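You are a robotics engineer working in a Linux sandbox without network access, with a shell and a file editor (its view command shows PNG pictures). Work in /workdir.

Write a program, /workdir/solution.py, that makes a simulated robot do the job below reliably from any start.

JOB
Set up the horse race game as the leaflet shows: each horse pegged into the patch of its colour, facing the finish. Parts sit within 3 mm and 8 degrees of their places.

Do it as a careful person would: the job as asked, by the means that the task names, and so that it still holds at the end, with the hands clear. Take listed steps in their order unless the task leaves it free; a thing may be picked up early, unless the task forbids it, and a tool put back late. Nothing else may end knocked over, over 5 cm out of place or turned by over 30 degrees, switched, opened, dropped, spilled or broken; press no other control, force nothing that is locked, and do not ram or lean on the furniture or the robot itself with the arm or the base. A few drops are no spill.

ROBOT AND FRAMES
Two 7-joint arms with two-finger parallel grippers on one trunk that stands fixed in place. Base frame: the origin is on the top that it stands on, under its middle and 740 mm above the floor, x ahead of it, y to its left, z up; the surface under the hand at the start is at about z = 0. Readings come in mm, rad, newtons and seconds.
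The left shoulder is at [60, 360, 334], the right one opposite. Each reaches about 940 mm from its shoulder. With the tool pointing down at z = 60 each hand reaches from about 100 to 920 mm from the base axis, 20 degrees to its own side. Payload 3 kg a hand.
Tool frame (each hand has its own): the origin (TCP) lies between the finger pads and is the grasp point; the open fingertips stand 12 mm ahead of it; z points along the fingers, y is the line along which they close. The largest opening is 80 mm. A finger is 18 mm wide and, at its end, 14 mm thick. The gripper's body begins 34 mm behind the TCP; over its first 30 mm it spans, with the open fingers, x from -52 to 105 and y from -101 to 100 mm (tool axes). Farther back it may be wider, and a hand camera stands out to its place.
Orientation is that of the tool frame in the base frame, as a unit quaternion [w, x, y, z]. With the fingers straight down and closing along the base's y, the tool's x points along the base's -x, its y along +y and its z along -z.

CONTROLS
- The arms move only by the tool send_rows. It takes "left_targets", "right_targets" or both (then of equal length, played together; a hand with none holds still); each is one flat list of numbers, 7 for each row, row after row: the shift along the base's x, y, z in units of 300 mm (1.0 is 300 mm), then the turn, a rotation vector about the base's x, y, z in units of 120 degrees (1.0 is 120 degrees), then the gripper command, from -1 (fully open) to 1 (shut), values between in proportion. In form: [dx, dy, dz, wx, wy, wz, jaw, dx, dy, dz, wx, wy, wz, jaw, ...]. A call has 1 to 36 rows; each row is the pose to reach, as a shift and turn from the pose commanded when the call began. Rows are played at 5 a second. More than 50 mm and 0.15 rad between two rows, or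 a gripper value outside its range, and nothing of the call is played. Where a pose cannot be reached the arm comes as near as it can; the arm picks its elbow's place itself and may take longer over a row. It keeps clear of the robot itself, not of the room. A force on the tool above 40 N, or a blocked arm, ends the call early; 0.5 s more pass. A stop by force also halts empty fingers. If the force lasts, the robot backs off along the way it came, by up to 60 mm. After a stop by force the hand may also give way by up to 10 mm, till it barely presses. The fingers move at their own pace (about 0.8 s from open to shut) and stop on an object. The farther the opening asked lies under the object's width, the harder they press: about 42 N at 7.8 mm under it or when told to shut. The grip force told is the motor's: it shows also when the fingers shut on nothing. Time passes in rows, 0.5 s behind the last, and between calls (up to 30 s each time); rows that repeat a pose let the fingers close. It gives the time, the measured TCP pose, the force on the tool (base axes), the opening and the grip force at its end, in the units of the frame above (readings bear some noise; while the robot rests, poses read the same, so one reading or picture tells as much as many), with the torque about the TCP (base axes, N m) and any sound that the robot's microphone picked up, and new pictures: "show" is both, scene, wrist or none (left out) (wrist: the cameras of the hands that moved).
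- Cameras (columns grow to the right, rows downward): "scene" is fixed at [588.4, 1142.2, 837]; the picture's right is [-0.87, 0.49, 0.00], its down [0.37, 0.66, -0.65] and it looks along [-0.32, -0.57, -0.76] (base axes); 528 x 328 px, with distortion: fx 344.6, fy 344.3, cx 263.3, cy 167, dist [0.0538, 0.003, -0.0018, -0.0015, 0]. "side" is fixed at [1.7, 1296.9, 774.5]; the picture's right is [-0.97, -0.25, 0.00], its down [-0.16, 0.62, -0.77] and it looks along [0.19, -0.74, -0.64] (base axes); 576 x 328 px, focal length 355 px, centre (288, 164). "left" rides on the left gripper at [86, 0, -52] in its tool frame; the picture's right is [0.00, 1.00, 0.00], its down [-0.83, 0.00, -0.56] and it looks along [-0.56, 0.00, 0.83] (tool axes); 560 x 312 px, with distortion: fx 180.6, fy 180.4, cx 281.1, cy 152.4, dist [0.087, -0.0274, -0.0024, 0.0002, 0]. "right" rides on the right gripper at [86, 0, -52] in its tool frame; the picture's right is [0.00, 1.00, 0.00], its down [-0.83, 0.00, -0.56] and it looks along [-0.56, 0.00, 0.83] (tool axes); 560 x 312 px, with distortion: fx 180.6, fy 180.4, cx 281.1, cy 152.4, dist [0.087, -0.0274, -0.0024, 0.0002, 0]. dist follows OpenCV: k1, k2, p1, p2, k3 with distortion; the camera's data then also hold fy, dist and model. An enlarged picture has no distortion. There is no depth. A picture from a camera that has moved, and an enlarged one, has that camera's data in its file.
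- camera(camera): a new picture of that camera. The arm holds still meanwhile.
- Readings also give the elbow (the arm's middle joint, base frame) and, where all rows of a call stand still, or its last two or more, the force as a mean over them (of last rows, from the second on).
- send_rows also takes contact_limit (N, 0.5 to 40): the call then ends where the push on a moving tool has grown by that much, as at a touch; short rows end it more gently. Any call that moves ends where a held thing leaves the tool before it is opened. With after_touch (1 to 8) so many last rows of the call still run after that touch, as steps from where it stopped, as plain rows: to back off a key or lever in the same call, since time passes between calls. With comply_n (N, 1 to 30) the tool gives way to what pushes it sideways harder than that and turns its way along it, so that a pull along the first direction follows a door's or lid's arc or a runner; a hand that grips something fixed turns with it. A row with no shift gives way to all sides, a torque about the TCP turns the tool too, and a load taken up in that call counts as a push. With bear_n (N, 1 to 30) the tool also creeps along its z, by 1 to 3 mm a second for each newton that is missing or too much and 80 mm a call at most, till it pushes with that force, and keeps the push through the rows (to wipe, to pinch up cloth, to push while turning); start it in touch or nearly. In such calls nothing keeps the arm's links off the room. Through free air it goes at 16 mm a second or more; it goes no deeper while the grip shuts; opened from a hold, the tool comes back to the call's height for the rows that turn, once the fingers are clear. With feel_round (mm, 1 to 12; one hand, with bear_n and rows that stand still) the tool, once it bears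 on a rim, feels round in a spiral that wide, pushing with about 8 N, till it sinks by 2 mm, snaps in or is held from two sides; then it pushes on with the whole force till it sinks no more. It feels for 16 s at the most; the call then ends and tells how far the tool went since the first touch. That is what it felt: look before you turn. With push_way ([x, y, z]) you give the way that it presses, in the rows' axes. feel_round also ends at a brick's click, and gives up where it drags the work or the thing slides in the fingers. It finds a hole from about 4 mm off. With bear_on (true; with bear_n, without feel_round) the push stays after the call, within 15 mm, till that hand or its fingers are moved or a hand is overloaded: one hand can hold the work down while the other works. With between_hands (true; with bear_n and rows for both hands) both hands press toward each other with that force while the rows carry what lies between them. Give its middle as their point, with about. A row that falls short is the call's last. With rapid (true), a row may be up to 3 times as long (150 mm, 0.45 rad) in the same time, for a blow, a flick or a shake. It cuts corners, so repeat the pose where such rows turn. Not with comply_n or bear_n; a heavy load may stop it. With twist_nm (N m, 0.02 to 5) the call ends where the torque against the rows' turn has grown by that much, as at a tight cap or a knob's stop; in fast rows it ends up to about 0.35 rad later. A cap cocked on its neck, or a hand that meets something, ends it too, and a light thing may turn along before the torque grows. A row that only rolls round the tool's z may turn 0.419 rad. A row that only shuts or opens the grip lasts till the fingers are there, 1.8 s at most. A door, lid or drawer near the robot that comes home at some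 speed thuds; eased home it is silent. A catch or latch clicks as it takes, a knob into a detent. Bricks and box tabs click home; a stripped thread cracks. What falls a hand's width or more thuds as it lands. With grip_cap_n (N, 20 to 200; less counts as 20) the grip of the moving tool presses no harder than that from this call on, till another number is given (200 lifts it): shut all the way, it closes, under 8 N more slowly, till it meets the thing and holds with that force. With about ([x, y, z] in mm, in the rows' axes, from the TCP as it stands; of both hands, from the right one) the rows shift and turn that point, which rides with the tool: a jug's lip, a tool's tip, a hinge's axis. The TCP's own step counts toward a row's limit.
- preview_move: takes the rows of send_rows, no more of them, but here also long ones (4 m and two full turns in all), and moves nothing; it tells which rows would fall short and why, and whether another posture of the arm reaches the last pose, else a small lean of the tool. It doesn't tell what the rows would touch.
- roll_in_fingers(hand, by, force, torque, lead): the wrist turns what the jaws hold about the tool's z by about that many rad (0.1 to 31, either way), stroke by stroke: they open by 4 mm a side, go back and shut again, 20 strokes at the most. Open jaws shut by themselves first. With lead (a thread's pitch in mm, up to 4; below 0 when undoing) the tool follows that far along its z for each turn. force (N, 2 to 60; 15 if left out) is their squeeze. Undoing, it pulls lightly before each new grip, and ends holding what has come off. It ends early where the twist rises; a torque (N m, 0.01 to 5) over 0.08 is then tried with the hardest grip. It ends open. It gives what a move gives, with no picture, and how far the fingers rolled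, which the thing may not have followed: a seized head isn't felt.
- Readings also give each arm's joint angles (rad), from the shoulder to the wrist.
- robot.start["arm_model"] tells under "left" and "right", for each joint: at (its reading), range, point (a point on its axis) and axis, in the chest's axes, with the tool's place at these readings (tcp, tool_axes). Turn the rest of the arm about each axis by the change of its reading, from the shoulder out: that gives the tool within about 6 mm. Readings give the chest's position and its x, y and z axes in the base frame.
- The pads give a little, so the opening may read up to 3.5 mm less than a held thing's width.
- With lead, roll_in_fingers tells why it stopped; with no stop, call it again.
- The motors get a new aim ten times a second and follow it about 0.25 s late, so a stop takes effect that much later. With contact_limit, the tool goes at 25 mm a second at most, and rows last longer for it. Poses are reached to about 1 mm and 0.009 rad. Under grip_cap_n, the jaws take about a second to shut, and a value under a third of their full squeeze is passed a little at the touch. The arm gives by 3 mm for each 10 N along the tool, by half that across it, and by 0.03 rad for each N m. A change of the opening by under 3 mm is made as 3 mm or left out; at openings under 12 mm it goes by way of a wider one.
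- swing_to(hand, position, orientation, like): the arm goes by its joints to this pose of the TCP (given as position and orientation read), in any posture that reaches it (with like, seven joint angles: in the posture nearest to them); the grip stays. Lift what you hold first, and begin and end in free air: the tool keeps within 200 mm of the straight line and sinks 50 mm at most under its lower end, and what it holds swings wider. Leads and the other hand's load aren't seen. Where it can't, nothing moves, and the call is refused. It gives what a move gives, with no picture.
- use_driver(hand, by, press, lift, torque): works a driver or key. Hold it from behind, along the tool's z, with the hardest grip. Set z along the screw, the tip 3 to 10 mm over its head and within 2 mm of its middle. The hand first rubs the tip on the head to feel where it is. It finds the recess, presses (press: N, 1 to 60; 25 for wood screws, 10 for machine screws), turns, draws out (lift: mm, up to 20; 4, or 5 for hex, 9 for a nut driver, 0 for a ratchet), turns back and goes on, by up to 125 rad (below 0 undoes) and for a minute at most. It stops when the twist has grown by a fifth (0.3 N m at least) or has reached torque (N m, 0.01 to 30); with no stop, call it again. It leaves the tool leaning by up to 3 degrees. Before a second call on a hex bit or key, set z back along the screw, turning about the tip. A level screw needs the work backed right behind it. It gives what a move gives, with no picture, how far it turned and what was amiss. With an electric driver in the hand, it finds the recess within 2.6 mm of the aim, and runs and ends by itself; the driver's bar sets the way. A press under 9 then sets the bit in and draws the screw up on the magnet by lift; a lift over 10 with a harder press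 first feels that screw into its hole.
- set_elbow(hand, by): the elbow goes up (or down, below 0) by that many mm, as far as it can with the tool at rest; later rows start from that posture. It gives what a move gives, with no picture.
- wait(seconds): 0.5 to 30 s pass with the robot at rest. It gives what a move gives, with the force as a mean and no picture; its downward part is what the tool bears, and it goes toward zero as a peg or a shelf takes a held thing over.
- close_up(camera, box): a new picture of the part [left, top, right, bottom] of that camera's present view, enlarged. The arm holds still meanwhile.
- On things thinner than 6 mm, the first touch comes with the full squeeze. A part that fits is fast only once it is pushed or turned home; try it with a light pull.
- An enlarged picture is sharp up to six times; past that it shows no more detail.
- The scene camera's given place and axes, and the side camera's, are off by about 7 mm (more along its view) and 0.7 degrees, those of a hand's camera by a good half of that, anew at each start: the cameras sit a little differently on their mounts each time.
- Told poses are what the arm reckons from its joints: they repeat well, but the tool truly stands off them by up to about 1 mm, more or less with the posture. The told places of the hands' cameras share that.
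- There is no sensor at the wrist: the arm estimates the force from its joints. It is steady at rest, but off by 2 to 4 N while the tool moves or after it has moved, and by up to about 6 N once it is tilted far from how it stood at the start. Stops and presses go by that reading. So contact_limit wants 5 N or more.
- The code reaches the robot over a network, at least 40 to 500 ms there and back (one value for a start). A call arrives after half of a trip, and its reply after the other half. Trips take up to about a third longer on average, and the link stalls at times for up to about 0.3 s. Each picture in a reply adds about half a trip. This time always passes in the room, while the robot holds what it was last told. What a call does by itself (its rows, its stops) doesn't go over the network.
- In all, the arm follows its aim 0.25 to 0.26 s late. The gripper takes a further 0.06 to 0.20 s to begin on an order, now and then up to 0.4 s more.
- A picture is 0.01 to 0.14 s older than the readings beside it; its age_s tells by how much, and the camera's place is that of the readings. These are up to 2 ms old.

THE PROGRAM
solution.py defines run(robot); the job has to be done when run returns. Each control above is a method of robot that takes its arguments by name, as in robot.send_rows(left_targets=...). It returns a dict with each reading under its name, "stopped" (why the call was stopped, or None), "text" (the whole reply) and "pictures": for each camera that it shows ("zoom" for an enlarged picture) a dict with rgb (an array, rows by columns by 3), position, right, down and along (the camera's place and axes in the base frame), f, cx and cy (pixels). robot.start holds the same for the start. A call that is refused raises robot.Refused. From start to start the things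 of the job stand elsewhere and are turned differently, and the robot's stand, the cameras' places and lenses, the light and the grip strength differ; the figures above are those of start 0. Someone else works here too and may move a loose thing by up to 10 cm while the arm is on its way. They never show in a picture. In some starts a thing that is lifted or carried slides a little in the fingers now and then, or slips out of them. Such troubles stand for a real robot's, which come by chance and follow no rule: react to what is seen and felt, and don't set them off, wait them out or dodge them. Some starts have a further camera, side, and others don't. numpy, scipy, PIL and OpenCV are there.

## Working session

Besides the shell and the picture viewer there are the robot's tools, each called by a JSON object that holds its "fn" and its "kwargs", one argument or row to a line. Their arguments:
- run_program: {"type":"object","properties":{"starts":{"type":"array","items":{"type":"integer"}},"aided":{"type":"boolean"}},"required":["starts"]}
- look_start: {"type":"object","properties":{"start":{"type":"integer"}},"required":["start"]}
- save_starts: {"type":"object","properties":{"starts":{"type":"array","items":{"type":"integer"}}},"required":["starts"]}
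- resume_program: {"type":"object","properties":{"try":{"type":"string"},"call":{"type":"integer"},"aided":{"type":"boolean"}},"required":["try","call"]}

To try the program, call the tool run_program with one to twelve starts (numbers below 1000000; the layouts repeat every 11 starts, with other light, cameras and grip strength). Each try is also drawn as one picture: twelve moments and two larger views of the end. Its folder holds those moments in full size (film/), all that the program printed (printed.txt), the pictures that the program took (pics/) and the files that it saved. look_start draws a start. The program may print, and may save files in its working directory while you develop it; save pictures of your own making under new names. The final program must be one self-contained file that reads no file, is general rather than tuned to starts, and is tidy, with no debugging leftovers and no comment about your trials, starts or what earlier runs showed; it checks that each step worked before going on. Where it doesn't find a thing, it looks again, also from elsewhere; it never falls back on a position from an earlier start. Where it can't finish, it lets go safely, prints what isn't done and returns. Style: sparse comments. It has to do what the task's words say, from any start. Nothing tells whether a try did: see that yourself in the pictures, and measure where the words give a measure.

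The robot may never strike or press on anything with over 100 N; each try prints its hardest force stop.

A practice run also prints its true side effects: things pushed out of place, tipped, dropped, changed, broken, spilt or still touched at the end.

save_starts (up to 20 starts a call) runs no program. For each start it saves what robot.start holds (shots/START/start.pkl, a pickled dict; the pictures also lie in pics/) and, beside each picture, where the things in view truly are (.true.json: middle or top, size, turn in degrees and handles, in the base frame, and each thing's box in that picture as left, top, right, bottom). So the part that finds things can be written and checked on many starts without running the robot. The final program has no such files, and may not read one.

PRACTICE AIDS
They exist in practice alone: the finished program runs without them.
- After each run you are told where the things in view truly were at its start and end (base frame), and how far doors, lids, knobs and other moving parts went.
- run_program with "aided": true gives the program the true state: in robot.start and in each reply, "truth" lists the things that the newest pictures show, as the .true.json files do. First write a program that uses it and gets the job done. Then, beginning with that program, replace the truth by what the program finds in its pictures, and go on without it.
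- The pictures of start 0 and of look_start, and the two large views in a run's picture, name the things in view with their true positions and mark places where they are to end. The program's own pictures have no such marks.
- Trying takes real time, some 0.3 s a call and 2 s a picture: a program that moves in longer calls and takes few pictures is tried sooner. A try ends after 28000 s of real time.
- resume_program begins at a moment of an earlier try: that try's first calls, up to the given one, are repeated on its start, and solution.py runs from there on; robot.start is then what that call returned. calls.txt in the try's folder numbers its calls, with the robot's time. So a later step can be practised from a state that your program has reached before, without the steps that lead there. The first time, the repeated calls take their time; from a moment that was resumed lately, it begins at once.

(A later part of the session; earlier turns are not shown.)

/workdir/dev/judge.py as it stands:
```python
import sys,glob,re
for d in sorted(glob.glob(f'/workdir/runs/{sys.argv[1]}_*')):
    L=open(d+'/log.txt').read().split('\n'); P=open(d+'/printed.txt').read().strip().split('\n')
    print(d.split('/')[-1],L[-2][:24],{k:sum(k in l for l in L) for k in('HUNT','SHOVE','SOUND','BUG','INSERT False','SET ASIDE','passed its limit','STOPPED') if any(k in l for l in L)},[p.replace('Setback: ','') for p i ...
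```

{"fn": "run_program", "kwargs": {
  "starts": [880,881,882,883,884,885,887,888,889,890,897]
}}

```text
start 880: the program ran to its end; ended at 1038 s after 526 calls; force stops 0; side effects: none; picture: runs/040_start880/film.png
truly, at the start (base frame, mm): race track board middle [319.0, 469.0, 11.0], turned -92.0 degrees; red horse middle [503.0, 848.0, 25.0], turned -177.0 degrees; blue horse middle [321.0, 925.0, 25.0], turned -27.0 degrees; yellow horse middle [109.0, 737.0, 25.0], turned 20.0 degrees; purple horse middle [132.0, 869.0, 25.0], turned -136.0 degrees; orange horse middle [459.0, 687.0, 25.0], turned -16.0 degrees; black horse middle [58.0, 604.0, 25.0], turned -25.0 degrees; white fence middle [112.0, 222.0, 5.0], turned 52.0 degrees; white fence middle [79.0, 110.0, 20.0], turned 110.0 degrees; white fence middle [359.0, 202.0, 30.0], turned -90.0 degrees; white fence middle [122.0, 535.0, 20.0], turned 86.0 degrees; striped post middle [459.0, 251.0, 58.0], turned -90.0 degrees; striped post middle [459.0, 203.0, 58.0], turned -90.0 degrees; little gold cup middle [459.0, 155.0, 35.0], turned -90.0 degrees; finish beam middle [349.0, 102.0, 13.0], turned -95.0 degrees; vanilla ring donut middle [399.0, 14.0, 18.0], turned -82.0 degrees
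truly, at the end (base frame, mm): race track board middle [320.0, 468.0, 11.0], turned -92.0 degrees; red horse middle [414.0, 597.0, 37.0], turned -92.0 degrees; blue horse middle [376.0, 535.0, 37.0], turned -91.0 degrees; yellow horse middle [342.0, 600.0, 37.0], turned -92.0 degrees; purple horse middle [304.0, 537.0, 37.0], turned -92.0 degrees; orange horse middle [270.0, 602.0, 37.0], turned -92.0 degrees; black horse middle [231.0, 539.0, 37.0], turned -92.0 degrees; white fence middle [197.0, 449.0, 32.0], turned -92.0 degrees; white fence middle [201.0, 576.0, 32.0], turned 88.0 degrees; white fence middle [441.0, 440.0, 32.0], turned -92.0 degrees; white fence middle [445.0, 568.0, 32.0], turned -92.0 degrees; striped post middle [194.0, 357.0, 60.0], turned -2.0 degrees; striped post middle [438.0, 348.0, 60.0], turned 163.0 degrees; little gold cup middle [332.0, 309.0, 37.0], turned 88.0 degrees; finish beam middle [316.0, 353.0, 110.0], turned -92.0 degrees
Setback: the fence is not seen to be down
Setback: the left arm has no way there
Setback: the fence is not seen to be down
Setback: the left arm has no way there
The game is set up.

start 881: the program ran to its end; ended at 758 s after 451 calls; force stops 0; side effects: none; picture: runs/040_start881/film.png
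truly, at the start (base frame, mm): race track board middle [361.0, 276.0, 11.0], turned -90.0 degrees; red horse middle [353.0, 211.0, 28.0], turned 156.0 degrees; blue horse middle [307.0, 754.0, 25.0], turned -60.0 degrees; yellow horse middle [467.0, 573.0, 25.0], turned 84.0 degrees; purple horse middle [162.0, 492.0, 25.0], turned -148.0 degrees; orange horse middle [464.0, 664.0, 25.0], turned 68.0 degrees; black horse middle [393.0, 682.0, 25.0], turned 173.0 degrees; white fence middle [216.0, -4.0, 30.0], turned -92.0 degrees; white fence middle [261.0, -5.0, 30.0], turned -92.0 degrees; white fence middle [123.0, -16.0, 20.0], turned 61.0 degrees; white fence middle [351.0, -9.0, 30.0], turned -92.0 degrees; striped post middle [408.0, 37.0, 58.0], turned -92.0 degrees; striped post middle [406.0, -11.0, 58.0], turned -92.0 degrees; little gold cup middle [547.0, 22.0, 25.0], turned 60.0 degrees; finish beam middle [347.0, -110.0, 13.0], turned -87.0 degrees; race game leaflet middle [620.0, 269.0, 133.0], turned -89.0 degrees
truly, at the end (base frame, mm): race track board middle [361.0, 276.0, 11.0], turned -90.0 degrees; red horse middle [450.0, 409.0, 37.0], turned -90.0 degrees; blue horse middle [414.0, 345.0, 37.0], turned -89.0 degrees; yellow horse middle [378.0, 408.0, 37.0], turned -90.0 degrees; purple horse middle [343.0, 345.0, 37.0], turned -90.0 degrees; orange horse middle [306.0, 409.0, 37.0], turned -90.0 degrees; black horse middle [271.0, 344.0, 37.0], turned -90.0 degrees; white fence middle [238.0, 380.0, 32.0], turned 90.0 degrees; white fence middle [482.0, 252.0, 32.0], turned -90.0 degrees; white fence middle [238.0, 252.0, 32.0], turned -90.0 degrees; white fence middle [483.0, 380.0, 32.0], turned -90.0 degrees; striped post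 middle [483.0, 160.0, 60.0], turned 133.0 degrees; striped post middle [239.0, 160.0, 60.0], turned 103.0 degrees; little gold cup middle [379.0, 118.0, 37.0], turned 136.0 degrees; finish beam middle [361.0, 160.0, 110.0], turned 90.0 degrees
The game is set up.

start 882: the program ran to its end; ended at 1106 s after 588 calls; force stops 0; side effects: none; picture: runs/040_start882/film.png
truly, at the start (base frame, mm): race track board middle [335.0, 180.0, 11.0], turned -90.0 degrees; red horse middle [531.0, 466.0, 25.0], turned -77.0 degrees; blue horse middle [477.0, 602.0, 25.0], turned -172.0 degrees; yellow horse middle [100.0, 173.0, 25.0], turned -136.0 degrees; purple horse middle [112.0, 570.0, 25.0], turned 3.0 degrees; orange horse middle [469.0, 404.0, 25.0], turned -43.0 degrees; black horse middle [378.0, 653.0, 25.0], turned -178.0 degrees; white fence middle [217.0, -130.0, 30.0], turned -54.0 degrees; white fence middle [129.0, -130.0, 20.0], turned -99.0 degrees; white fence middle [316.0, -101.0, 30.0], turned -94.0 degrees; white fence middle [361.0, -104.0, 30.0], turned -94.0 degrees; striped post middle [419.0, -60.0, 58.0], turned -94.0 degrees; striped post middle [416.0, -108.0, 58.0], turned -94.0 degrees; little gold cup middle [501.0, -107.0, 12.0], turned 93.0 degrees; finish beam middle [332.0, -210.0, 13.0], turned -92.0 degrees; race game leaflet middle [608.0, 142.0, 133.0], turned -88.0 degrees
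truly, at the end (base frame, mm): race track board middle [335.0, 180.0, 11.0], turned -90.0 degrees; red horse middle [424.0, 312.0, 37.0], turned -90.0 degrees; blue horse middle [389.0, 248.0, 37.0], turned -90.0 degrees; yellow horse middle [353.0, 312.0, 37.0], turned -90.0 degrees; purple horse middle [317.0, 248.0, 37.0], turned -90.0 degrees; orange horse middle [281.0, 312.0, 37.0], turned -90.0 degrees; black horse middle [245.0, 248.0, 37.0], turned -90.0 degrees; white fence middle [213.0, 284.0, 32.0], turned -90.0 degrees; white fence middle [213.0, 156.0, 32.0], turned -90.0 degrees; white fence middle [457.0, 156.0, 32.0], turned -90.0 degrees; white fence middle [457.0, 284.0, 32.0], turned -90.0 degrees; striped post middle [457.0, 64.0, 60.0], turned 41.0 degrees; striped post middle [213.0, 64.0, 60.0], turned -49.0 degrees; little gold cup middle [353.0, 22.0, 37.0], turned 11.0 degrees; finish beam middle [335.0, 65.0, 110.0], turned -90.0 degrees
Setback: the left arm has no way there
Setback: the fence slipped out
The game is set up.

start 883: the program ran to its end; ended at 817 s after 522 calls; force stops 0; side effects: none; picture: runs/040_start883/film.png
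truly, at the start (base frame, mm): race track board middle [333.0, 36.0, 11.0], turned -86.0 degrees; red horse middle [214.0, 465.0, 25.0], turned -81.0 degrees; blue horse middle [457.0, 277.0, 25.0], turned 90.0 degrees; yellow horse middle [279.0, 502.0, 25.0], turned 74.0 degrees; purple horse middle [59.0, 175.0, 25.0], turned 123.0 degrees; orange horse middle [500.0, 296.0, 25.0], turned -97.0 degrees; black horse middle [438.0, 504.0, 25.0], turned -158.0 degrees; white fence middle [225.0, -248.0, 30.0], turned -90.0 degrees; white fence middle [93.0, -128.0, 20.0], turned 95.0 degrees; white fence middle [315.0, -248.0, 30.0], turned -90.0 degrees; white fence middle [111.0, -207.0, 20.0], turned -1.0 degrees; striped post middle [415.0, -200.0, 58.0], turned -90.0 degrees; striped post middle [415.0, -248.0, 58.0], turned -90.0 degrees; little gold cup middle [516.0, -275.0, 25.0], turned 66.0 degrees; finish beam middle [357.0, -355.0, 13.0], turned -85.0 degrees; race game leaflet middle [615.0, 16.0, 133.0], turned -90.0 degrees
truly, at the end (base frame, mm): race track board middle [331.0, 37.0, 11.0], turned -86.0 degrees; red horse middle [413.0, 174.0, 37.0], turned -87.0 degrees; blue horse middle [381.0, 109.0, 37.0], turned -87.0 degrees; yellow horse middle [341.0, 171.0, 37.0], turned -87.0 degrees; purple horse middle [309.0, 104.0, 37.0], turned -86.0 degrees; orange horse middle [269.0, 165.0, 37.0], turned -86.0 degrees; black horse middle [237.0, 100.0, 37.0], turned -87.0 degrees; white fence middle [455.0, 21.0, 32.0], turned -86.0 degrees; white fence middle [203.0, 134.0, 32.0], turned -86.0 degrees; white fence middle [446.0, 148.0, 32.0], turned -87.0 degrees; white fence middle [211.0, 6.0, 32.0], turned -86.0 degrees; striped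 post middle [460.0, -71.0, 60.0], turned -87.0 degrees; striped post middle [217.0, -86.0, 60.0], turned -11.0 degrees; little gold cup middle [358.0, -119.0, 37.0], turned -127.0 degrees; finish beam middle [338.0, -78.0, 110.0], turned 93.0 degrees
Setback: the fence is not seen to be down
Setback: the fence is not seen to be down
Setback: the fence is not seen to be down
The game is set up.

start 884: the program ran to its end; ended at 846 s after 500 calls; force stops 0; side effects: none; picture: runs/040_start884/film.png
truly, at the start (base frame, mm): race track board middle [310.0, 385.0, 11.0], turned -91.0 degrees; red horse middle [527.0, 662.0, 25.0], turned -47.0 degrees; blue horse middle [157.0, 776.0, 25.0], turned -36.0 degrees; yellow horse middle [250.0, 637.0, 35.0], turned -90.0 degrees; purple horse middle [484.0, 814.0, 25.0], turned -153.0 degrees; orange horse middle [59.0, 637.0, 25.0], turned -143.0 degrees; black horse middle [378.0, 809.0, 25.0], turned 11.0 degrees; white fence middle [225.0, 102.0, 30.0], turned -90.0 degrees; white fence middle [270.0, 102.0, 30.0], turned -90.0 degrees; white fence middle [315.0, 102.0, 30.0], turned -90.0 degrees; white fence middle [549.0, 96.0, 20.0], turned 47.0 degrees; striped post middle [415.0, 150.0, 58.0], turned -90.0 degrees; striped post middle [415.0, 102.0, 58.0], turned -90.0 degrees; little gold cup middle [130.0, 180.0, 25.0], turned 147.0 degrees; finish beam middle [274.0, -6.0, 13.0], turned -89.0 degrees; vanilla ring donut middle [399.0, -86.0, 18.0], turned -82.0 degrees
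truly, at the end (base frame, mm): race track board middle [310.0, 385.0, 11.0], turned -91.0 degrees; red horse middle [402.0, 515.0, 37.0], turned -92.0 degrees; blue horse middle [364.0, 452.0, 37.0], turned -91.0 degrees; yellow horse middle [330.0, 516.0, 37.0], turned -91.0 degrees; purple horse middle [293.0, 454.0, 37.0], turned -91.0 degrees; orange horse middle [258.0, 518.0, 37.0], turned -91.0 degrees; black horse middle [221.0, 454.0, 37.0], turned -91.0 degrees; white fence middle [190.0, 491.0, 32.0], turned 89.0 degrees; white fence middle [187.0, 363.0, 32.0], turned 89.0 degrees; white fence middle [433.0, 487.0, 32.0], turned -91.0 degrees; white fence middle [431.0, 359.0, 32.0], turned -91.0 degrees; striped post middle [186.0, 271.0, 60.0], turned -2.0 degrees; striped post middle [429.0, 267.0, 60.0], turned 43.0 degrees; little gold cup middle [325.0, 226.0, 37.0], turned 25.0 degrees; finish beam middle [308.0, 269.0, 110.0], turned 89.0 degrees
Setback: the fence is not seen to be down
Setback: the fence slipped out
The game is set up.

start 885: the program ran to its end; ended at 978 s after 505 calls; force stops 0; side effects: none; picture: runs/040_start885/film.png
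truly, at the start (base frame, mm): race track board middle [343.0, 383.0, 11.0], turned -89.0 degrees; red horse middle [83.0, 662.0, 25.0], turned -25.0 degrees; blue horse middle [512.0, 700.0, 25.0], turned 83.0 degrees; yellow horse middle [460.0, 629.0, 25.0], turned 163.0 degrees; purple horse middle [182.0, 675.0, 6.0], turned 164.0 degrees; orange horse middle [63.0, 496.0, 25.0], turned -127.0 degrees; black horse middle [353.0, 827.0, 25.0], turned -46.0 degrees; white fence middle [216.0, 72.0, 30.0], turned 125.0 degrees; white fence middle [270.0, 102.0, 30.0], turned -90.0 degrees; white fence middle [328.0, 179.0, 20.0], turned -179.0 degrees; white fence middle [360.0, 102.0, 30.0], turned -90.0 degrees; striped post middle [415.0, 150.0, 58.0], turned -90.0 degrees; striped post middle [415.0, 102.0, 58.0], turned -90.0 degrees; little gold cup middle [519.0, 115.0, 25.0], turned -154.0 degrees; finish beam middle [271.0, -6.0, 13.0], turned -89.0 degrees; vanilla ring donut middle [399.0, -86.0, 18.0], turned -82.0 degrees
truly, at the end (base frame, mm): race track board middle [343.0, 384.0, 11.0], turned -88.0 degrees; red horse middle [429.0, 518.0, 37.0], turned -89.0 degrees; blue horse middle [395.0, 453.0, 37.0], turned -88.0 degrees; yellow horse middle [357.0, 516.0, 37.0], turned -88.0 degrees; purple horse middle [323.0, 452.0, 37.0], turned -88.0 degrees; orange horse middle [285.0, 515.0, 37.0], turned -89.0 degrees; black horse middle [251.0, 449.0, 37.0], turned -89.0 degrees; white fence middle [221.0, 357.0, 32.0], turned -89.0 degrees; white fence middle [218.0, 485.0, 32.0], turned 91.0 degrees; white fence middle [462.0, 491.0, 32.0], turned -88.0 degrees; white fence middle [465.0, 363.0, 32.0], turned -89.0 degrees; striped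 post middle [468.0, 271.0, 60.0], turned 107.0 degrees; striped post middle [224.0, 264.0, 60.0], turned -45.0 degrees; little gold cup middle [364.0, 226.0, 37.0], turned 176.0 degrees; finish beam middle [346.0, 268.0, 110.0], turned -89.0 degrees
Setback: the black horse slipped out
The game is set up.

start 887: the program ran to its end; ended at 926 s after 481 calls; force stops 0; side effects: none; picture: runs/040_start887/film.png
truly, at the start (base frame, mm): race track board middle [335.0, 380.0, 11.0], turned -90.0 degrees; red horse middle [480.0, 681.0, 25.0], turned -138.0 degrees; blue horse middle [124.0, 643.0, 25.0], turned 101.0 degrees; yellow horse middle [471.0, 625.0, 25.0], turned -10.0 degrees; purple horse middle [135.0, 491.0, 25.0], turned -30.0 degrees; orange horse middle [400.0, 637.0, 35.0], turned -90.0 degrees; black horse middle [178.0, 647.0, 6.0], turned 148.0 degrees; white fence middle [240.0, 117.0, 30.0], turned -96.0 degrees; white fence middle [285.0, 112.0, 30.0], turned -96.0 degrees; white fence middle [111.0, 142.0, 20.0], turned 42.0 degrees; white fence middle [375.0, 103.0, 30.0], turned -96.0 degrees; striped post middle [434.0, 146.0, 58.0], turned -96.0 degrees; striped post middle [430.0, 98.0, 58.0], turned -96.0 degrees; little gold cup middle [516.0, 105.0, 25.0], turned 85.0 degrees; finish beam middle [335.0, -4.0, 13.0], turned -90.0 degrees; horse block middle [325.0, 680.0, 10.0], turned -90.0 degrees
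truly, at the end (base frame, mm): race track board middle [335.0, 379.0, 11.0], turned -90.0 degrees; red horse middle [425.0, 511.0, 37.0], turned -89.0 degrees; blue horse middle [388.0, 447.0, 37.0], turned -90.0 degrees; yellow horse middle [352.0, 511.0, 37.0], turned -89.0 degrees; purple horse middle [317.0, 447.0, 37.0], turned -90.0 degrees; orange horse middle [281.0, 511.0, 37.0], turned -90.0 degrees; black horse middle [244.0, 447.0, 37.0], turned -90.0 degrees; white fence middle [456.0, 355.0, 32.0], turned -90.0 degrees; white fence middle [213.0, 483.0, 32.0], turned 90.0 degrees; white fence middle [212.0, 355.0, 32.0], turned 90.0 degrees; white fence middle [456.0, 483.0, 32.0], turned -90.0 degrees; striped post middle [457.0, 263.0, 60.0], turned 40.0 degrees; striped post middle [213.0, 263.0, 60.0], turned -49.0 degrees; little gold cup middle [352.0, 221.0, 37.0], turned 129.0 degrees; finish beam middle [334.0, 263.0, 110.0], turned -90.0 degrees
The game is set up.

start 888: the program ran to its end; ended at 795 s after 449 calls; force stops 0; side effects: none; picture: runs/040_start888/film.png
truly, at the start (base frame, mm): race track board middle [341.0, -512.0, 11.0], turned -92.0 degrees; red horse middle [325.0, -263.0, 35.0], turned -90.0 degrees; blue horse middle [475.0, -77.0, 25.0], turned -66.0 degrees; yellow horse middle [137.0, -238.0, 25.0], turned 24.0 degrees; purple horse middle [138.0, -473.0, 25.0], turned -153.0 degrees; orange horse middle [206.0, -82.0, 25.0], turned -10.0 degrees; black horse middle [544.0, -174.0, 25.0], turned -173.0 degrees; white fence middle [225.0, -798.0, 30.0], turned -90.0 degrees; white fence middle [270.0, -798.0, 30.0], turned -90.0 degrees; white fence middle [116.0, -595.0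, 20.0], turned -84.0 degrees; white fence middle [130.0, -774.0, 20.0], turned 31.0 degrees; striped post middle [415.0, -750.0, 58.0], turned -90.0 degrees; striped post middle [415.0, -798.0, 58.0], turned -90.0 degrees; little gold cup middle [469.0, -748.0, 25.0], turned -119.0 degrees; finish beam middle [375.0, -908.0, 13.0], turned -89.0 degrees; fence block middle [325.0, -798.0, 10.0], turned -90.0 degrees
truly, at the end (base frame, mm): race track board middle [342.0, -511.0, 11.0], turned -92.0 degrees; red horse middle [436.0, -383.0, 37.0], turned -92.0 degrees; blue horse middle [399.0, -445.0, 37.0], turned -92.0 degrees; yellow horse middle [364.0, -380.0, 37.0], turned -92.0 degrees; purple horse middle [326.0, -443.0, 37.0], turned -91.0 degrees; orange horse middle [293.0, -378.0, 37.0], turned -92.0 degrees; black horse middle [255.0, -441.0, 37.0], turned -92.0 degrees; white fence middle [223.0, -404.0, 32.0], turned -92.0 degrees; white fence middle [463.0, -540.0, 32.0], turned -92.0 degrees; white fence middle [467.0, -412.0, 32.0], turned -92.0 degrees; white fence middle [220.0, -532.0, 32.0], turned 89.0 degrees; striped post middle [461.0, -631.0, 60.0], turned -136.0 degrees; striped post middle [217.0, -624.0, 60.0], turned 76.0 degrees; little gold cup middle [356.0, -670.0, 37.0], turned 148.0 degrees; finish beam middle [338.0, -627.0, 110.0], turned -92.0 degrees
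Setback: the fence is not seen to be down
The game is set up.

start 889: the program ran to its end; ended at 771 s after 453 calls; force stops 0; side effects: none; picture: runs/040_start889/film.png
truly, at the start (base frame, mm): race track board middle [339.0, 478.0, 11.0], turned -93.0 degrees; red horse middle [150.0, 493.0, 25.0], turned 53.0 degrees; blue horse middle [301.0, 939.0, 25.0], turned -119.0 degrees; yellow horse middle [130.0, 828.0, 25.0], turned -157.0 degrees; purple horse middle [93.0, 645.0, 25.0], turned -3.0 degrees; orange horse middle [466.0, 715.0, 25.0], turned 111.0 degrees; black horse middle [554.0, 812.0, 25.0], turned 54.0 degrees; white fence middle [225.0, 202.0, 30.0], turned -90.0 degrees; white fence middle [270.0, 202.0, 30.0], turned -90.0 degrees; white fence middle [566.0, 179.0, 20.0], turned -141.0 degrees; white fence middle [360.0, 202.0, 30.0], turned -90.0 degrees; striped post middle [415.0, 250.0, 58.0], turned -90.0 degrees; striped post middle [415.0, 202.0, 58.0], turned -90.0 degrees; little gold cup middle [119.0, 229.0, 25.0], turned 120.0 degrees; finish beam middle [389.0, 87.0, 13.0], turned -88.0 degrees; vanilla ring donut middle [399.0, 14.0, 18.0], turned -82.0 degrees
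truly, at the end (base frame, mm): race track board middle [338.0, 477.0, 11.0], turned -93.0 degrees; red horse middle [434.0, 605.0, 37.0], turned -93.0 degrees; blue horse middle [395.0, 542.0, 37.0], turned -92.0 degrees; yellow horse middle [362.0, 609.0, 37.0], turned -93.0 degrees; purple horse middle [323.0, 546.0, 37.0], turned -93.0 degrees; orange horse middle [290.0, 612.0, 37.0], turned -93.0 degrees; black horse middle [251.0, 549.0, 37.0], turned -93.0 degrees; white fence middle [221.0, 587.0, 32.0], turned 87.0 degrees; white fence middle [215.0, 459.0, 32.0], turned 88.0 degrees; white fence middle [458.0, 447.0, 32.0], turned -93.0 degrees; white fence middle [464.0, 576.0, 32.0], turned -93.0 degrees; striped post middle [211.0, 367.0, 60.0], turned -4.0 degrees; striped post middle [454.0, 355.0, 60.0], turned -93.0 degrees; little gold cup middle [348.0, 318.0, 37.0], turned 101.0 degrees; finish beam middle [333.0, 361.0, 110.0], turned -93.0 degrees
The game is set up.

start 890: the program ran to its end; ended at 718 s after 445 calls; force stops 0; side effects: none; picture: runs/040_start890/film.png
truly, at the start (base frame, mm): race track board middle [318.0, -27.0, 11.0], turned -90.0 degrees; red horse middle [83.0, 177.0, 25.0], turned 109.0 degrees; blue horse middle [475.0, 347.0, 25.0], turned -62.0 degrees; yellow horse middle [135.0, 166.0, 25.0], turned 102.0 degrees; purple horse middle [299.0, 317.0, 35.0], turned -90.0 degrees; orange horse middle [374.0, 231.0, 35.0], turned -90.0 degrees; black horse middle [302.0, 410.0, 25.0], turned 33.0 degrees; white fence middle [225.0, -298.0, 30.0], turned -90.0 degrees; white fence middle [80.0, -191.0, 20.0], turned 100.0 degrees; white fence middle [315.0, -298.0, 30.0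], turned -90.0 degrees; white fence middle [577.0, -256.0, 20.0], turned -125.0 degrees; striped post middle [415.0, -250.0, 58.0], turned -90.0 degrees; striped post middle [415.0, -298.0, 58.0], turned -90.0 degrees; little gold cup middle [492.0, -331.0, 11.0], turned 77.0 degrees; finish beam middle [273.0, -408.0, 13.0], turned -94.0 degrees; race game leaflet middle [605.0, 28.0, 133.0], turned -92.0 degrees
truly, at the end (base frame, mm): race track board middle [318.0, -27.0, 11.0], turned -90.0 degrees; red horse middle [409.0, 104.0, 37.0], turned -90.0 degrees; blue horse middle [373.0, 40.0, 37.0], turned -91.0 degrees; yellow horse middle [337.0, 105.0, 37.0], turned -90.0 degrees; purple horse middle [301.0, 41.0, 37.0], turned -90.0 degrees; orange horse middle [266.0, 105.0, 37.0], turned -90.0 degrees; black horse middle [229.0, 42.0, 37.0], turned -91.0 degrees; white fence middle [196.0, -50.0, 32.0], turned 90.0 degrees; white fence middle [197.0, 77.0, 32.0], turned 90.0 degrees; white fence middle [440.0, -52.0, 32.0], turned 89.0 degrees; white fence middle [441.0, 76.0, 32.0], turned -90.0 degrees; striped post middle [439.0, -144.0, 60.0], turned -11.0 degrees; striped post middle [195.0, -142.0, 60.0], turned -59.0 degrees; little gold cup middle [335.0, -185.0, 37.0], turned -91.0 degrees; finish beam middle [318.0, -143.0, 110.0], turned -91.0 degrees; chocolate ring donut middle [241.0, -644.0, 18.0], turned 169.0 degrees
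The game is set up.

start 897: the program ran to its end; ended at 1170 s after 660 calls; force stops 0; side effects: none; picture: runs/040_start897/film.png
truly, at the start (base frame, mm): race track board middle [325.0, 272.0, 11.0], turned -91.0 degrees; red horse middle [330.0, 749.0, 25.0], turned 58.0 degrees; blue horse middle [512.0, 582.0, 25.0], turned 6.0 degrees; yellow horse middle [218.0, 723.0, 25.0], turned 168.0 degrees; purple horse middle [78.0, 539.0, 25.0], turned 92.0 degrees; orange horse middle [169.0, 498.0, 25.0], turned -139.0 degrees; black horse middle [519.0, 642.0, 25.0], turned 111.0 degrees; white fence middle [72.0, 194.0, 20.0], turned -38.0 degrees; white fence middle [117.0, 28.0, 20.0], turned 41.0 degrees; white fence middle [322.0, -10.0, 30.0], turned -88.0 degrees; white fence middle [367.0, -8.0, 30.0], turned -88.0 degrees; striped post middle [420.0, 42.0, 58.0], turned -88.0 degrees; striped post middle [422.0, -6.0, 58.0], turned -88.0 degrees; little gold cup middle [72.0, -72.0, 25.0], turned -29.0 degrees; finish beam middle [466.0, -113.0, 13.0], turned 91.0 degrees; race game leaflet middle [586.0, 332.0, 133.0], turned -90.0 degrees
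truly, at the end (base frame, mm): race track board middle [325.0, 272.0, 11.0], turned -91.0 degrees; red horse middle [418.0, 403.0, 37.0], turned -90.0 degrees; blue horse middle [381.0, 340.0, 37.0], turned -91.0 degrees; yellow horse middle [346.0, 404.0, 37.0], turned -91.0 degrees; purple horse middle [309.0, 341.0, 37.0], turned -91.0 degrees; orange horse middle [274.0, 406.0, 37.0], turned -91.0 degrees; black horse middle [237.0, 343.0, 37.0], turned -92.0 degrees; white fence middle [206.0, 380.0, 32.0], turned 88.0 degrees; white fence middle [203.0, 251.0, 32.0], turned -92.0 degrees; white fence middle [447.0, 245.0, 32.0], turned -91.0 degrees; white fence middle [450.0, 374.0, 32.0], turned -92.0 degrees; striped post middle [445.0, 154.0, 60.0], turned 4.0 degrees; striped post middle [201.0, 159.0, 60.0], turned -104.0 degrees; little gold cup middle [340.0, 114.0, 37.0], turned 30.0 degrees; finish beam middle [323.0, 156.0, 110.0], turned 89.0 degrees
Setback: the yellow horse slipped out
Setback: the red horse slipped out
Setback: the orange horse slipped out
Setback: the post slipped out
The game is set up.
```

```bash
cd /workdir; ls runs/040_start880; python dev/judge.py 040; for s in 880 883 884 888; do echo "--- $s"; grep -n -B7 -A1 "not seen to be down" runs/040_start$s/log.txt | grep "INSERT\|seat \|gauge\|rows\|HUNT" | cut -c1-170; done
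```

```text
calls.txt
film
film.png
log.txt
pics
printed.txt
rec.pkl
snap.pkl
solution.py
040_start880  526 1038.0  284 end {'HUNT': 1} ['the fence is not seen to be down', 'the left arm has no way there', 'the fence is not seen to be down', 'the left arm has no way there', 'The game is set up.']
040_start881  451  757.5  174 end {} ['The game is set up.']
040_start882  588 1105.8  370 end {'HUNT': 2, 'INSERT False': 1, 'STOPPED': 1} ['the left arm has no way there', 'the fence slipped out', 'The game is set up.']
040_start883  522  817.0  190 end {'INSERT False': 1} ['the fence is not seen to be down', 'the fence is not seen to be down', 'the fence is not seen to be down', 'The game is set up.']
040_start884  500  845.5  263 end {'HUNT': 2, 'STOPPED': 1} ['the fence is not seen to be down', 'the fence slipped out', 'The game is set up.']
040_start885  505  978.3  186 end {'HUNT': 2} ['the black horse slipped out', 'The game is set up.']
040_start887  481  925.5  260 end {'HUNT': 1, 'SHOVE': 1} ['The game is set up.']
040_start888  449  794.7  177 end {'HUNT': 1, 'INSERT False': 2} ['the fence is not seen to be down', 'The game is set up.']
040_start889  453  771.0  205 end {'HUNT': 1} ['The game is set up.']
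040_start890  445  718.4  184 end {'HUNT': 2} ['The game is set up.']
040_start897  660 1169.8  285 end {'HUNT': 7} ['the yellow horse slipped out', 'the red horse slipped out', 'the orange horse slipped out', 'the post slipped out', 'The game is set up.']
--- 880
170- 234  416.8   90     gauge 0.68 0.68 0.68 0.62 0.68 0.68 0.64 0.68 n8 0.68  [ 0.5 -0.2 -0.5] [-0.2 -0.1 -0.2] tilt 0.5 
172- 235  419.9   90    rows l 7 [441.6 465.1  41.5] F [-1.8  0.2  3.3] w 8.1  the force on the tool changed by as much as was a
173- 236  419.9   91     gauge 0.67 0.44 0.48 0.60 0.67 0.60 0.57 n7 0.67  [ 0.6 -0.3 -0.2] [-0.1  0.2 -0.2] tilt 0.2 
174- 236  419.9   91    INSERT True 0.5 [-0.3 -0.2  0.4]
175- 239  423.8   91     seat fence True False 0.48 0.41 0.53 0.58 
244- 368  720.9  180     gauge 0.64 0.66 0.54 0.59 0.61 0.65 0.64 0.65 n8 0.66  [-0.2 -0.3 -0.4] [-0.1  0.2 -0.1] tilt 0.4 
246- 369  724.0  180    rows l 7 [197.3 472.1  40.4] F [-1.5  1.   2.2] w 8.1  the force on the tool changed by as much as was a
247- 370  724.0  180     gauge 0.66 0.43 0.47 0.55 0.51 0.45 0.54 n7 0.66  [-0.1 -0.3 -0.6] [-0.   0.1 -0.2] tilt 0.3 
248- 370  724.0  180    INSERT True 0.5 [-0.5 -0.5  0.1]
249- 373  727.3  180     seat fence True False 0.55 0.44 0.61 0.57 
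--- 883
161- 275  429.8  123     gauge 0.72 0.75 0.74 0.74 0.47 0.74 0.65 0.70 n8 0.75  [ 0.8  0.1 -0. ] [-0.1  0.2  0. ] tilt 0.1 
163- 276  432.0  123    rows l 7 [449.4  99.2  50.8] F [-0.3  0.8  1.4] w 10.0  the force on the tool changed by as much as was a
164- 277  434.8  123    rows l 2 [449.6 100.   41.5] F [-0.2 -1.1  1.6] w 10.0  it sank and bears again, or is held from two side
165- 278  434.8  124     gauge 0.74 0.41 0.45 0.53 0.63 0.62 0.51 n7 0.74  [ 0.9  0.1 -0.3] [-0.1  0.3  0. ] tilt 0.2 
166- 278  434.8  124    INSERT True 0.1 [-0.1  1.   0.1]
167- 281  438.0  124     seat fence True False 0.58 0.65 0.64 0.50 
216- 345  530.9  138     gauge 0.59 0.60 0.60 0.60 0.59 0.62 0.61 0.62 n8 0.62  [ 0.4  0.4 -0. ] [0.5 0.2 0.3] tilt 0.5 
218- 346  533.5  139    rows r 7 [202.3 156.   47.2] F [-0.9  0.5 -0.4] w 8.0  the force on the tool changed by as much as was a
219- 347  533.5  139     gauge 0.62 0.49 0.58 0.61 0.54 0.53 0.41 n7 0.62  [-0.1  0.4 -0.1] [0.1 0.  0.4] tilt 0.5 
220- 347  533.5  139    INSERT True 1.0 [0.1 0.7 0.9]
221- 350  536.2  139     seat fence True False 0.48 0.55 0.53 0.46 
259- 398  619.8  148     gauge 0.74 0.75 0.77 0.75 0.76 0.75 0.77 0.74 n8 0.77  [-0.2  0.2  0.4] [-0.3  0.  -0.3] tilt 0.7 
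261- 399  621.6  148    rows l 7 [212.  -44.7  60.1] F [ 0.5 -1.  -0.3] w 10.0  the force on the tool changed by as much as was a
262- 400  625.4  148    rows l 2 [212.6 -45.   44.3] F [-0.2  0.1  1.6] w 10.0  it sank and bears again, or is held from two side
263- 401  625.4  149     gauge 0.68 0.48 0.52 0.62 0.74 0.65 0.58 n7 0.74  [ 0.5  0.4 -0.5] [-0.6  0.  -0.4] tilt 2.9 
264- 401  625.4  149    INSERT True 5.1 [ 0.  -0.7 -0.3]
265- 404  628.1  149     seat fence True False 0.59 0.66 0.57 0.63 
--- 884
152- 257  384.4  110     gauge 0.78 0.78 0.62 0.77 0.63 0.78 0.78 0.79 n8 0.79  [-0.1  0.3  0.4] [-0.2  0.2  0.2] tilt 0.0 
154- 258  387.1  110    rows l 7 [431.8 462.2  46.8] F [-0.4  1.6  1.7] w 7.3  the force on the tool changed by as much as was a
155- 259  387.1  111     gauge 0.75 0.36 0.49 0.66 0.70 0.54 0.57 n7 0.75  [-0.1  0.3  0.4] [-0.2  0.3  0.3] tilt 0.4 
156- 259  387.1  111    INSERT True -0.4 [ 0.2 -0.  -0.5]
157- 262  390.3  111     seat fence True False 0.72 0.55 0.79 0.48 
--- 888
236- 344  627.0  150     gauge 0.70 0.71 0.74 0.65 0.75 0.72 0.72 0.72 n8 0.75  [ 0.1  0.  -0.2] [ 0.1 -0.   0.1] tilt 0.2 
238- 345  629.5  150    rows r 7 [ 218.1 -556.3   49.7] F [ 0.3 -0.8 -1.5] w 8.2  the force on the tool changed by as much as was a
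239- 346  635.4  150    rows r 2 [ 218.4 -555.8   40.7] F [ 2.4 -0.2 -0.8] w 8.2  it sank and bears again, or is held from two side
240- 347  635.4  151     gauge 0.73 0.57 0.59 0.45 0.75 0.74 0.66 n7 0.75  [ 0.4  0.1 -0.6] [-0.  -0.   0.2] tilt 0.1 
241- 347  635.4  151    INSERT True 0.4 [0.6 0.4 0.3]
242- 350  638.5  151     seat fence True False 0.62 0.45 0.68 0.66 
```

```bash
cd /workdir; p(){ echo "--- $1"; sed -n "$2p" runs/040_start$1/log.txt | cut -c1-200; }; p 880 175,200; p 883 167,182; p 884 157,175; p 888 242,256
```

```text
--- 880
 239  423.8   91     seat fence True False 0.48 0.41 0.53 0.58 
 239  423.8   91 HALT in place the fence is not seen to be down
 239  423.8   92  plan fence [442.1 439.   37.6] 0.1 [l c0.1 tilt6 roll0 at[24.  0. 19.] w8+14] [l c0.1 tilt0 roll0 at[24.  0. 19.] w8+7]
 239  423.8   92   pick
 243  429.3   92     fit inspect fence 0.57 [ 0.2 -0.4  0.2  0.  -0.   0.1] yaw -91.7 tilt 6.0 
 245  434.5   92    closed True 8.1 8
 247  435.9   92     gauge 0.58 0.73 0.73 0.73 0.58 0.73 0.73 0.73 n8 0.73 SLID [-2.7 -0.3  4.8] [-0.  -5.1 -0.2] tilt 0.7 
 247  435.9   92  plan fence [440.9 440.2  92.2] 0.1 [l c0.1 tilt5 roll-0 at[23.  0. 22.] w9+7]
 247  435.9   92   place
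 250  441.1   93     gauge 0.69 0.69 0.69 0.60 0.65 0.69 0.69 0.69 n8 0.69  [-0.4  0.2  0.1] [-0.4 -0.1  0.1] tilt 0.2 
 250  441.1   93     fit aim board 0.62 [-0.3  0.   0.3  0.  -0.1 -0.1] yaw -91.7 tilt 0.1 
 252  444.7   93     gauge 0.71 0.70 0.71 0.62 0.64 0.70 0.71 0.70 n8 0.71  [-0.3  0.2 -0.1] [-0.4 -0.2  0.1] tilt 0.2 
 252  444.7   93     fit aim board 0.67 [-0.1 -0.2  0.1 -0.  -0.1  0. ] yaw -91.7 tilt 0.1 
 253  447.9   93    rows l 7 [440.1 416.4  43.9] F [-0.4 -1.3  1.5] w 8.1  the force on the tool changed by as much as was a
 254  447.9   93     gauge 0.68 0.36 0.37 0.46 0.66 0.60 0.59 n7 0.68  [-0.1  0.2 -0.1] [-0.3  0.2  0.1] tilt 0.2 
 254  447.9   93    INSERT True -0.1 [ 0.1 -0.2 -0.2]
 257  451.4   94     seat fence True True 0.58 0.59 0.48 0.51 
 257  451.4   94 ===  fence [-104. -122.    0.]
 257  451.4   98  plan fence [113.  221.7   5. ] 21.2 [l c5.8 tilt15 roll0 at[ 33. -13.  18.] w20+14] <meet [508. 372. 199.] w8> <meet [390. 358. 170.] w8> [l c1.4 tilt45 roll0 at[27.  0. 28.] w8+7]
 257  451.4  106  plan fence [ 81.1 109.   20. ] 9.2 [l c2.5 tilt30 roll-0 at[-48.   0.  25.] w10+14] [l c4.9 tilt30 roll0 at[-48.   0.  25.] w10+7]
 257  451.4  106   pick
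 262  476.3  109   REFUSED swing_to left [ 64.4 154.  140. ] it found no way there; nothing moved
 265  478.6  109   REFUSED swing_to left [ 64.4 154.   95. ] it found no way there; nothing moved
 269  481.1  109     fit inspect fence 0.61 [-0.9  1.   0.1  0.  -0.   0.1] yaw -69.5 tilt 0.0 
 271  486.2  109    closed True 9.9 10
 273  487.6  110     gauge 0.59 0.60 0.60 0.60 0.60 0.63 0.63 0.60 n8 0.63  [-0.3 -0.1  0.2] [-0.  -0.2 -0. ] tilt 0.2 
--- 883
 281  438.0  124     seat fence True False 0.58 0.65 0.64 0.50 
 281  438.0  124 HALT in place the fence is not seen to be down
 281  438.0  125  plan fence [445.4 148.3  41.5] 0.1 [l c0.0 tilt0 roll0 at[24.  0. 19.] w8+14] [l c0.1 tilt0 roll0 at[24.  0. 19.] w8+7]
 281  438.0  125   pick
 285  441.2  125     fit inspect fence 0.64 [-0.1  0.9  0.2  0.  -0.   0.1] yaw -86.3 tilt 0.1 
 287  445.7  125    closed True 7.0 8
 289  446.9  125     gauge 0.54 0.61 0.61 0.61 0.53 0.61 0.47 0.61 n8 0.61 SLID [-1.1  0.1  4.4] [-0.4 -2.4 -0.1] tilt 2.2 
 289  446.9  125  plan fence [446.3 148.7  97.3] 0.0 [l c0.0 tilt2 roll-0 at[24. -0. 22.] w8+7]
 289  446.9  125   place
 292  448.3  126     gauge 0.60 0.60 0.72 0.72 0.72 0.60 0.53 0.52 n8 0.72 SLID [0.3 0.2 4.5] [-0.3  2.3  0.1] tilt 2.0 
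 292  448.3  126     fit aim board 0.61 [-0.2 -0.1  0.3 -0.  -0.1  0. ] yaw -86.4 tilt 0.1 
 293  450.0  126  plan fence [445.4 147.7  93.3] 0.0 [l c0.0 tilt1 roll-1 at[23.  0. 28.] w8+7]
 293  450.0  126   place
 296  450.9  126     gauge 0.69 0.69 0.65 0.65 0.64 0.69 0.60 0.54 n8 0.69  [0.  0.1 0.2] [-0.1  0.1 -0. ] tilt 0.1 
 296  450.9  126     fit aim board 0.60 [ 0.  -0.1  0.2 -0.  -0.1 -0. ] yaw -86.4 tilt 0.1 
 298  454.1  127     gauge 0.75 0.75 0.75 0.68 0.65 0.75 0.75 0.75 n8 0.75  [ 0.1  0.1 -0.1] [-0.1  0.1  0. ] tilt 0.0 
--- 884
 262  390.3  111     seat fence True False 0.72 0.55 0.79 0.48 
 262  390.3  111 HALT in place the fence is not seen to be down
 262  390.3  112  plan fence [432.8 488.6  36.5] 0.2 [l c0.1 tilt6 roll0 at[24.  0. 19.] w8+14] [l c0.1 tilt0 roll0 at[24.  0. 19.] w8+7]
 262  390.3  112   pick
 266  393.9  112     fit inspect fence 0.67 [ 0.1 -0.5 -0.4 -0.   0.1 -0.1] yaw -91.3 tilt 6.0 
 268  398.6  112    closed True 8.0 8
 270  399.8  112     gauge 0.61 0.77 0.75 0.75 0.58 0.66 0.61 0.75 n8 0.77 SLID [-2.4  0.4  3.5] [-0.3 -5.8  0.1] tilt 0.5 
 270  399.8  112  plan fence [431.5 485.4  91.5] 0.1 [l c0.1 tilt6 roll-0 at[24. -0. 20.] w9+7]
 270  399.8  112   place
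 273  401.3  112     gauge 0.78 0.78 0.78 0.75 0.76 0.76 0.71 0.76 n8 0.78  [-0.   0.1  0. ] [-0.3 -0.  -0.1] tilt 0.2 
 273  401.3  113     fit aim board 0.78 [-0.2 -0.2 -0.  -0.1  0.1  0. ] yaw -91.2 tilt 0.1 
 275  404.5  113     gauge 0.79 0.79 0.79 0.74 0.78 0.79 0.79 0.79 n8 0.79  [0.  0.2 0.1] [-0.3 -0.   0. ] tilt 0.1 
 275  404.5  113     fit aim board 0.80 [ 0.2  0.2  0.3 -0.1  0.1 -0.1] yaw -91.3 tilt 0.1 
 276  407.2  113    rows l 7 [431.5 462.6  41.7] F [-0.8  0.3 -0.3] w 8.0  the force on the tool changed by as much as was a
 277  407.2  113     gauge 0.79 0.48 0.58 0.65 0.75 0.70 0.58 n7 0.79  [ 0.   0.1 -0. ] [-0.3 -0.   0. ] tilt 0.2 
 277  407.2  113    INSERT True 0.1 [0.5 0.6 0. ]
 280  409.9  113     seat fence True True 0.74 0.58 0.71 0.69 
 280  409.9  113 ===  fence [ 24. 122.   0.]
 280  409.9  114  plan fence [549.  98.  20.] 0.1 [l c0.0 tilt0 roll-0 at[-24.   0.  19.] w8+14] [l c0.1 tilt0 roll0 at[-24.   0.  19.] w8+7]
--- 888
 350  638.5  151     seat fence True False 0.62 0.45 0.68 0.66 
 350  638.5  151 HALT in place the fence is not seen to be down
 350  638.5  152  plan fence [ 219.1 -530.3   37.4] 3.1 [r c1.7 tilt51 roll0 at[27.  0. 22.] w8+14] [r c1.1 tilt45 roll0 at[27.  0. 22.] w8+7]
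 350  638.5  152   pick
 354  642.9  152     fit inspect fence 0.50 [-0.1  0.2  0.4 -0.   0.  -0.1] yaw -91.2 tilt 5.9 
 354  642.9  152 HUNT fence
 361  652.5  152 tour [array([ 329.9, -229.3,  355. ]), array([ 264. , -666.9,  379.5])]
 363  659.9  153 tour [array([ 560.6, -430.9,  355.2])]
 363  659.9  153     seat fence True True 0.58 0.49 0.44 0.47 
 363  659.9  153 stock; missing [] True
 363  659.9  153  found fence [ 218.6 -531.9   32.1] tilt 0 0 
 363  659.9  153 ===  cup [158.  18.   0.]
 363  659.9  155  plan cup [ 468.6 -748.4   25. ] 0.2 [r c0.1 tilt0 roll-0 at[-0.  0. 32.] w26+14] [r c0.0 tilt0 roll0 at[-0.  0. 32.] w26+7]
 363  659.9  155   pick
 367  668.8  155     fit inspect cup 0.71 [ 1.1  1.5 -0.3  0.   0.   0. ] yaw 0.0 tilt 0.0 
```

```bash
cd /workdir; for s in 880 882; do echo "--- $s"; grep -n -B7 -A3 "HALT.*no way there" runs/040_start$s/log.txt | grep -v "search\|tumbled\|  fit\|gauge" | cut -c1-210; done; echo; grep -B4 -A8 "SHOVE" runs/040_start887/log.txt | grep -v "search\|tumbled" | cut -c1-210;  for s in 882 883 888; do echo "--- $s"; grep -B5 "INSERT False" runs/040_start$s/log.txt | cut -c1-180; done
```

```text
--- 880
213- 291  536.3  136  plan fence [113.  221.7   5. ] 24.9 [l c5.7 tilt15 roll0 at[ 33. -13.  18.] w20+14] <meet [508. 373. 199.] w8> <meet [493. 369. 171.] w8> [l c5.6 tilt15 roll0 at[24.  0. 19.] w8+7]
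214- 291  536.3  136   pick
216- 299  562.4  138    closed True 19.2 20
218- 301  563.8  144  plan fence [110.  222.1  64.8] 16.2 <meet [508. 373. 198.] w8> <meet [493. 369. 171.] w8> [l c5.6 tilt15 roll0 at[24.  0. 19.] w8+7]
219- 301  563.8  144   hand_over
220: 302  571.6  147 HALT in hand_over the left arm has no way there
221- 302  571.6  153  plan fence [111.  222.1  64.9] 16.2 <meet [328. 373. 198.] w8> <meet [398. 363. 171.] w8> [l c5.6 tilt15 roll0 at[24.  0. 19.] w8+7]
222- 302  571.6  153   hand_over
223- 305  586.3  155   REFUSED swing_to left [448.3 478.  711.3] it found no way there; nothing moved
--
256- 384  757.1  194  plan fence [197.5 448.3  92.6] 8.4 [l c8.4 tilt12 roll8 at[24.  0. 28.] w8+7]
257- 384  757.1  194   place
258- 386  764.4  196   REFUSED swing_to left [495.7 641.7 304.9] it found no way there; nothing moved
259- 388  764.4  197   REFUSED swing_to left [495.7 641.7 349.9] it found no way there; nothing moved
260- 390  764.4  197   REFUSED swing_to left [495.7 641.7 414.9] it found no way there; nothing moved
261- 392  764.4  197   REFUSED swing_to left [495.7 641.7 504.9] it found no way there; nothing moved
262: 393  764.4  198 HALT in place the left arm has no way there
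263- 393  764.4  203  plan fence [299.4 539.6 117.7] 11.1 [l c11.1 tilt12 roll8 at[24.  0. 28.] w8+7]
264- 393  764.4  203   place
265- 394  764.4  203   REFUSED swing_to left [202.3 472.3 109.3] it found no way there; nothing moved
--- 882
96- 173  325.6   88  plan orange horse [468.9 404.7  84.3] 2.3 [l c2.3 tilt15 roll-0 at[ 0. -0. 22.] w11+7]
97- 173  325.6   88   place
98- 174  325.6   88   REFUSED swing_to left [282.2 312.9 104.1] it found no way there; nothing moved
99- 177  328.4   89   REFUSED swing_to left [282.2 312.9 104.1] it found no way there; nothing moved
100- 181  334.7   89   REFUSED swing_to left [282.2 312.9 104.1] it found no way there; nothing moved
101- 184  336.7   89   REFUSED swing_to left [282.2 312.9 104.1] it found no way there; nothing moved
102: 185  336.7   89 HALT in place the left arm has no way there
103- 185  336.7   89  plan orange horse [522.2 405.4 225.4] 6.1 [l c6.1 tilt15 roll-0 at[ 0. -0. 22.] w11+7]
104- 185  336.7   89   place
105- 186  336.7   92   REFUSED swing_to left [344.6 384.4 123.4] it found no way there; nothing moved

 389  749.1  201 ===  cup [158.  18.   0.]
 389  749.1  208  plan cup [527.7  99.6  11.7] NO WAY
 389  749.1  208 MAKE ROOM cup [527.7  99.6  11.7]
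 389  749.1  209   hindrance []
 389  749.1  230 SHOVE cup [527.7  99.6  11.7] left tilt 0 [500.7 126.8  25. ] [ 66.2 -66.7   0. ]
 394  784.3  230     fit inspect cup 0.24 [ 1.5  0.8 -0.  -0.  -0.   1.6] yaw 66.5 tilt 87.2 
 394  784.3  230     fit inspect cup 0.72 [-0.7  0.5 -0.4 -0.   0.   0. ] yaw -0.0 tilt 0.2 
 394  784.3  230     fit inspect cup 0.22 [ 1.1  3.5 -0.  -0.  -0.   1.1] yaw -114.9 tilt 87.1 
 394  784.3  230   shoved to [517.6 105.1  24.5] 
 394  784.3  232  plan cup [517.6 105.1  24.5] 0.2 [r c0.1 tilt0 roll0 at[-0.  0. 32.] w26+14] [r c0.1 tilt0 roll0 at[-0.  0. 32.] w26+7]
 394  784.3  232   pick
 402  802.8  233     fit inspect cup 0.70 [-0.8  1.7 -0.3  0.   0.   0. ] yaw -0.0 tilt 0.2 
 404  807.6  233    closed True 25.2 25.6
--- 882
 429  820.7  324     gauge 0.65 0.65 0.50 0.65 0.51 0.65 0.65 0.40 n8 0.65  [-0.  -0.1  0. ] [ 0.1 -0.   0. ] tilt 0.1 
 429  820.7  324     fit aim board 0.78 [-0.  -0.3 -0.4  0.1 -0.1  0. ] yaw -90.1 tilt 0.1 
 430  823.2  324    rows r 7 [213.7 258.9  65.8] F [0.8 0.  2.2] w 7.0  the force on the tool changed by as much as was a
 431  827.8  324    rows r 2 [213.9 254.1  58.1] F [0.3 1.7 2.8] w 7.0  it sank and bears again, or is held from two side
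 432  827.8  325     gauge 0.58 0.49 0.59 0.68 0.49 0.40 0.42 n7 0.68 SLID [-2.5  0.2 -1.1] [-0.3 -3.4  0.1] tilt 5.2 
 432  827.8  325    INSERT False 5.5 [ 0.6 -4.9  3. ]
--- 883
 389  597.8  147     gauge 0.63 0.66 0.69 0.66 0.71 0.66 0.66 0.48 n8 0.71 SLID [ 2.8  0.1 -2.5] [-0.2  4.4  0. ] tilt 4.6 
 389  597.8  147     fit aim board 0.73 [ 0.   0.3  0.1 -0.1  0.   0. ] yaw -86.3 tilt 0.1 
 390  599.8  147    rows l 7 [215.4 -45.3  59.9] F [ 0.7 -0.8  0. ] w 10.0  the force on the tool changed by as much as was a
 391  613.9  147    rows l 2 [212.5 -43.5  44.4] F [-0.9 -0.9  0.7] w 10.0  it sank and bears again, or is held from two side
 392  613.9  148     gauge 0.61 0.46 0.46 0.51 0.72 0.75 0.72 n7 0.75 SLID [ 5.   0.1 -4.5] [-0.1  5.8 -0. ] tilt 5.9 
 392  613.9  148    INSERT False -0.9 [-2.6  2.  -1. ]
--- 888
 232  408.0  102     gauge 0.68 0.70 0.71 0.72 0.71 0.70 0.71 0.70 n8 0.72  [ 0.5  0.1 -0.3] [-0.   0.2 -0.1] tilt 7.9 
 232  408.0  102     fit aim board 0.71 [ 0.3  0.1  0.2  0.   0.  -0. ] yaw -91.7 tilt 0.0 
 233  410.5  102    rows r 7 [ 462.  -437.4   60. ] F [-1.2 -2.1  0.3] w 7.0  the force on the tool changed by as much as was a
 234  415.3  102    rows r 2 [ 459.9 -436.7   54.4] F [ 1.1 -1.1 -0.1] w 7.0  it sank and bears again, or is held from two side
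 235  415.3  103     gauge 0.58 0.27 0.32 0.41 0.64 0.68 0.67 n7 0.68 SLID [ 3.6  0.1 -0.8] [-0.2  6.2 -0.2] tilt 10.0 
 235  415.3  103    INSERT False 4.1 [-1.3  0.4  3.8]
--
 281  502.5  128     gauge 0.70 0.71 0.71 0.71 0.56 0.70 0.71 0.60 n8 0.71  [ 0.3  0.1 -0.2] [ 0.  -0.   0.7] tilt 7.5 
 281  502.5  128     fit aim board 0.69 [ 0.1 -0.1 -0.2  0.   0.   0. ] yaw -91.9 tilt 0.1 
 282  505.0  128    rows r 7 [ 216.6 -458.4   62.5] F [ 1.5 -0.2 -0.2] w 9.0  the force on the tool changed by as much as was a
 283  510.2  128    rows r 2 [ 215.  -458.5   56.4] F [ 3.8 -1.4 -0.3] w 9.0  it sank and bears again, or is held from two side
 284  510.2  129     gauge 0.60 0.44 0.43 0.51 0.61 0.69 0.61 n7 0.69 SLID [ 5.6  0.1 -2.2] [0.  6.  0.8] tilt 10.8 
 284  510.2  129    INSERT False 5.8 [-1.8 -0.6  4.1]
```

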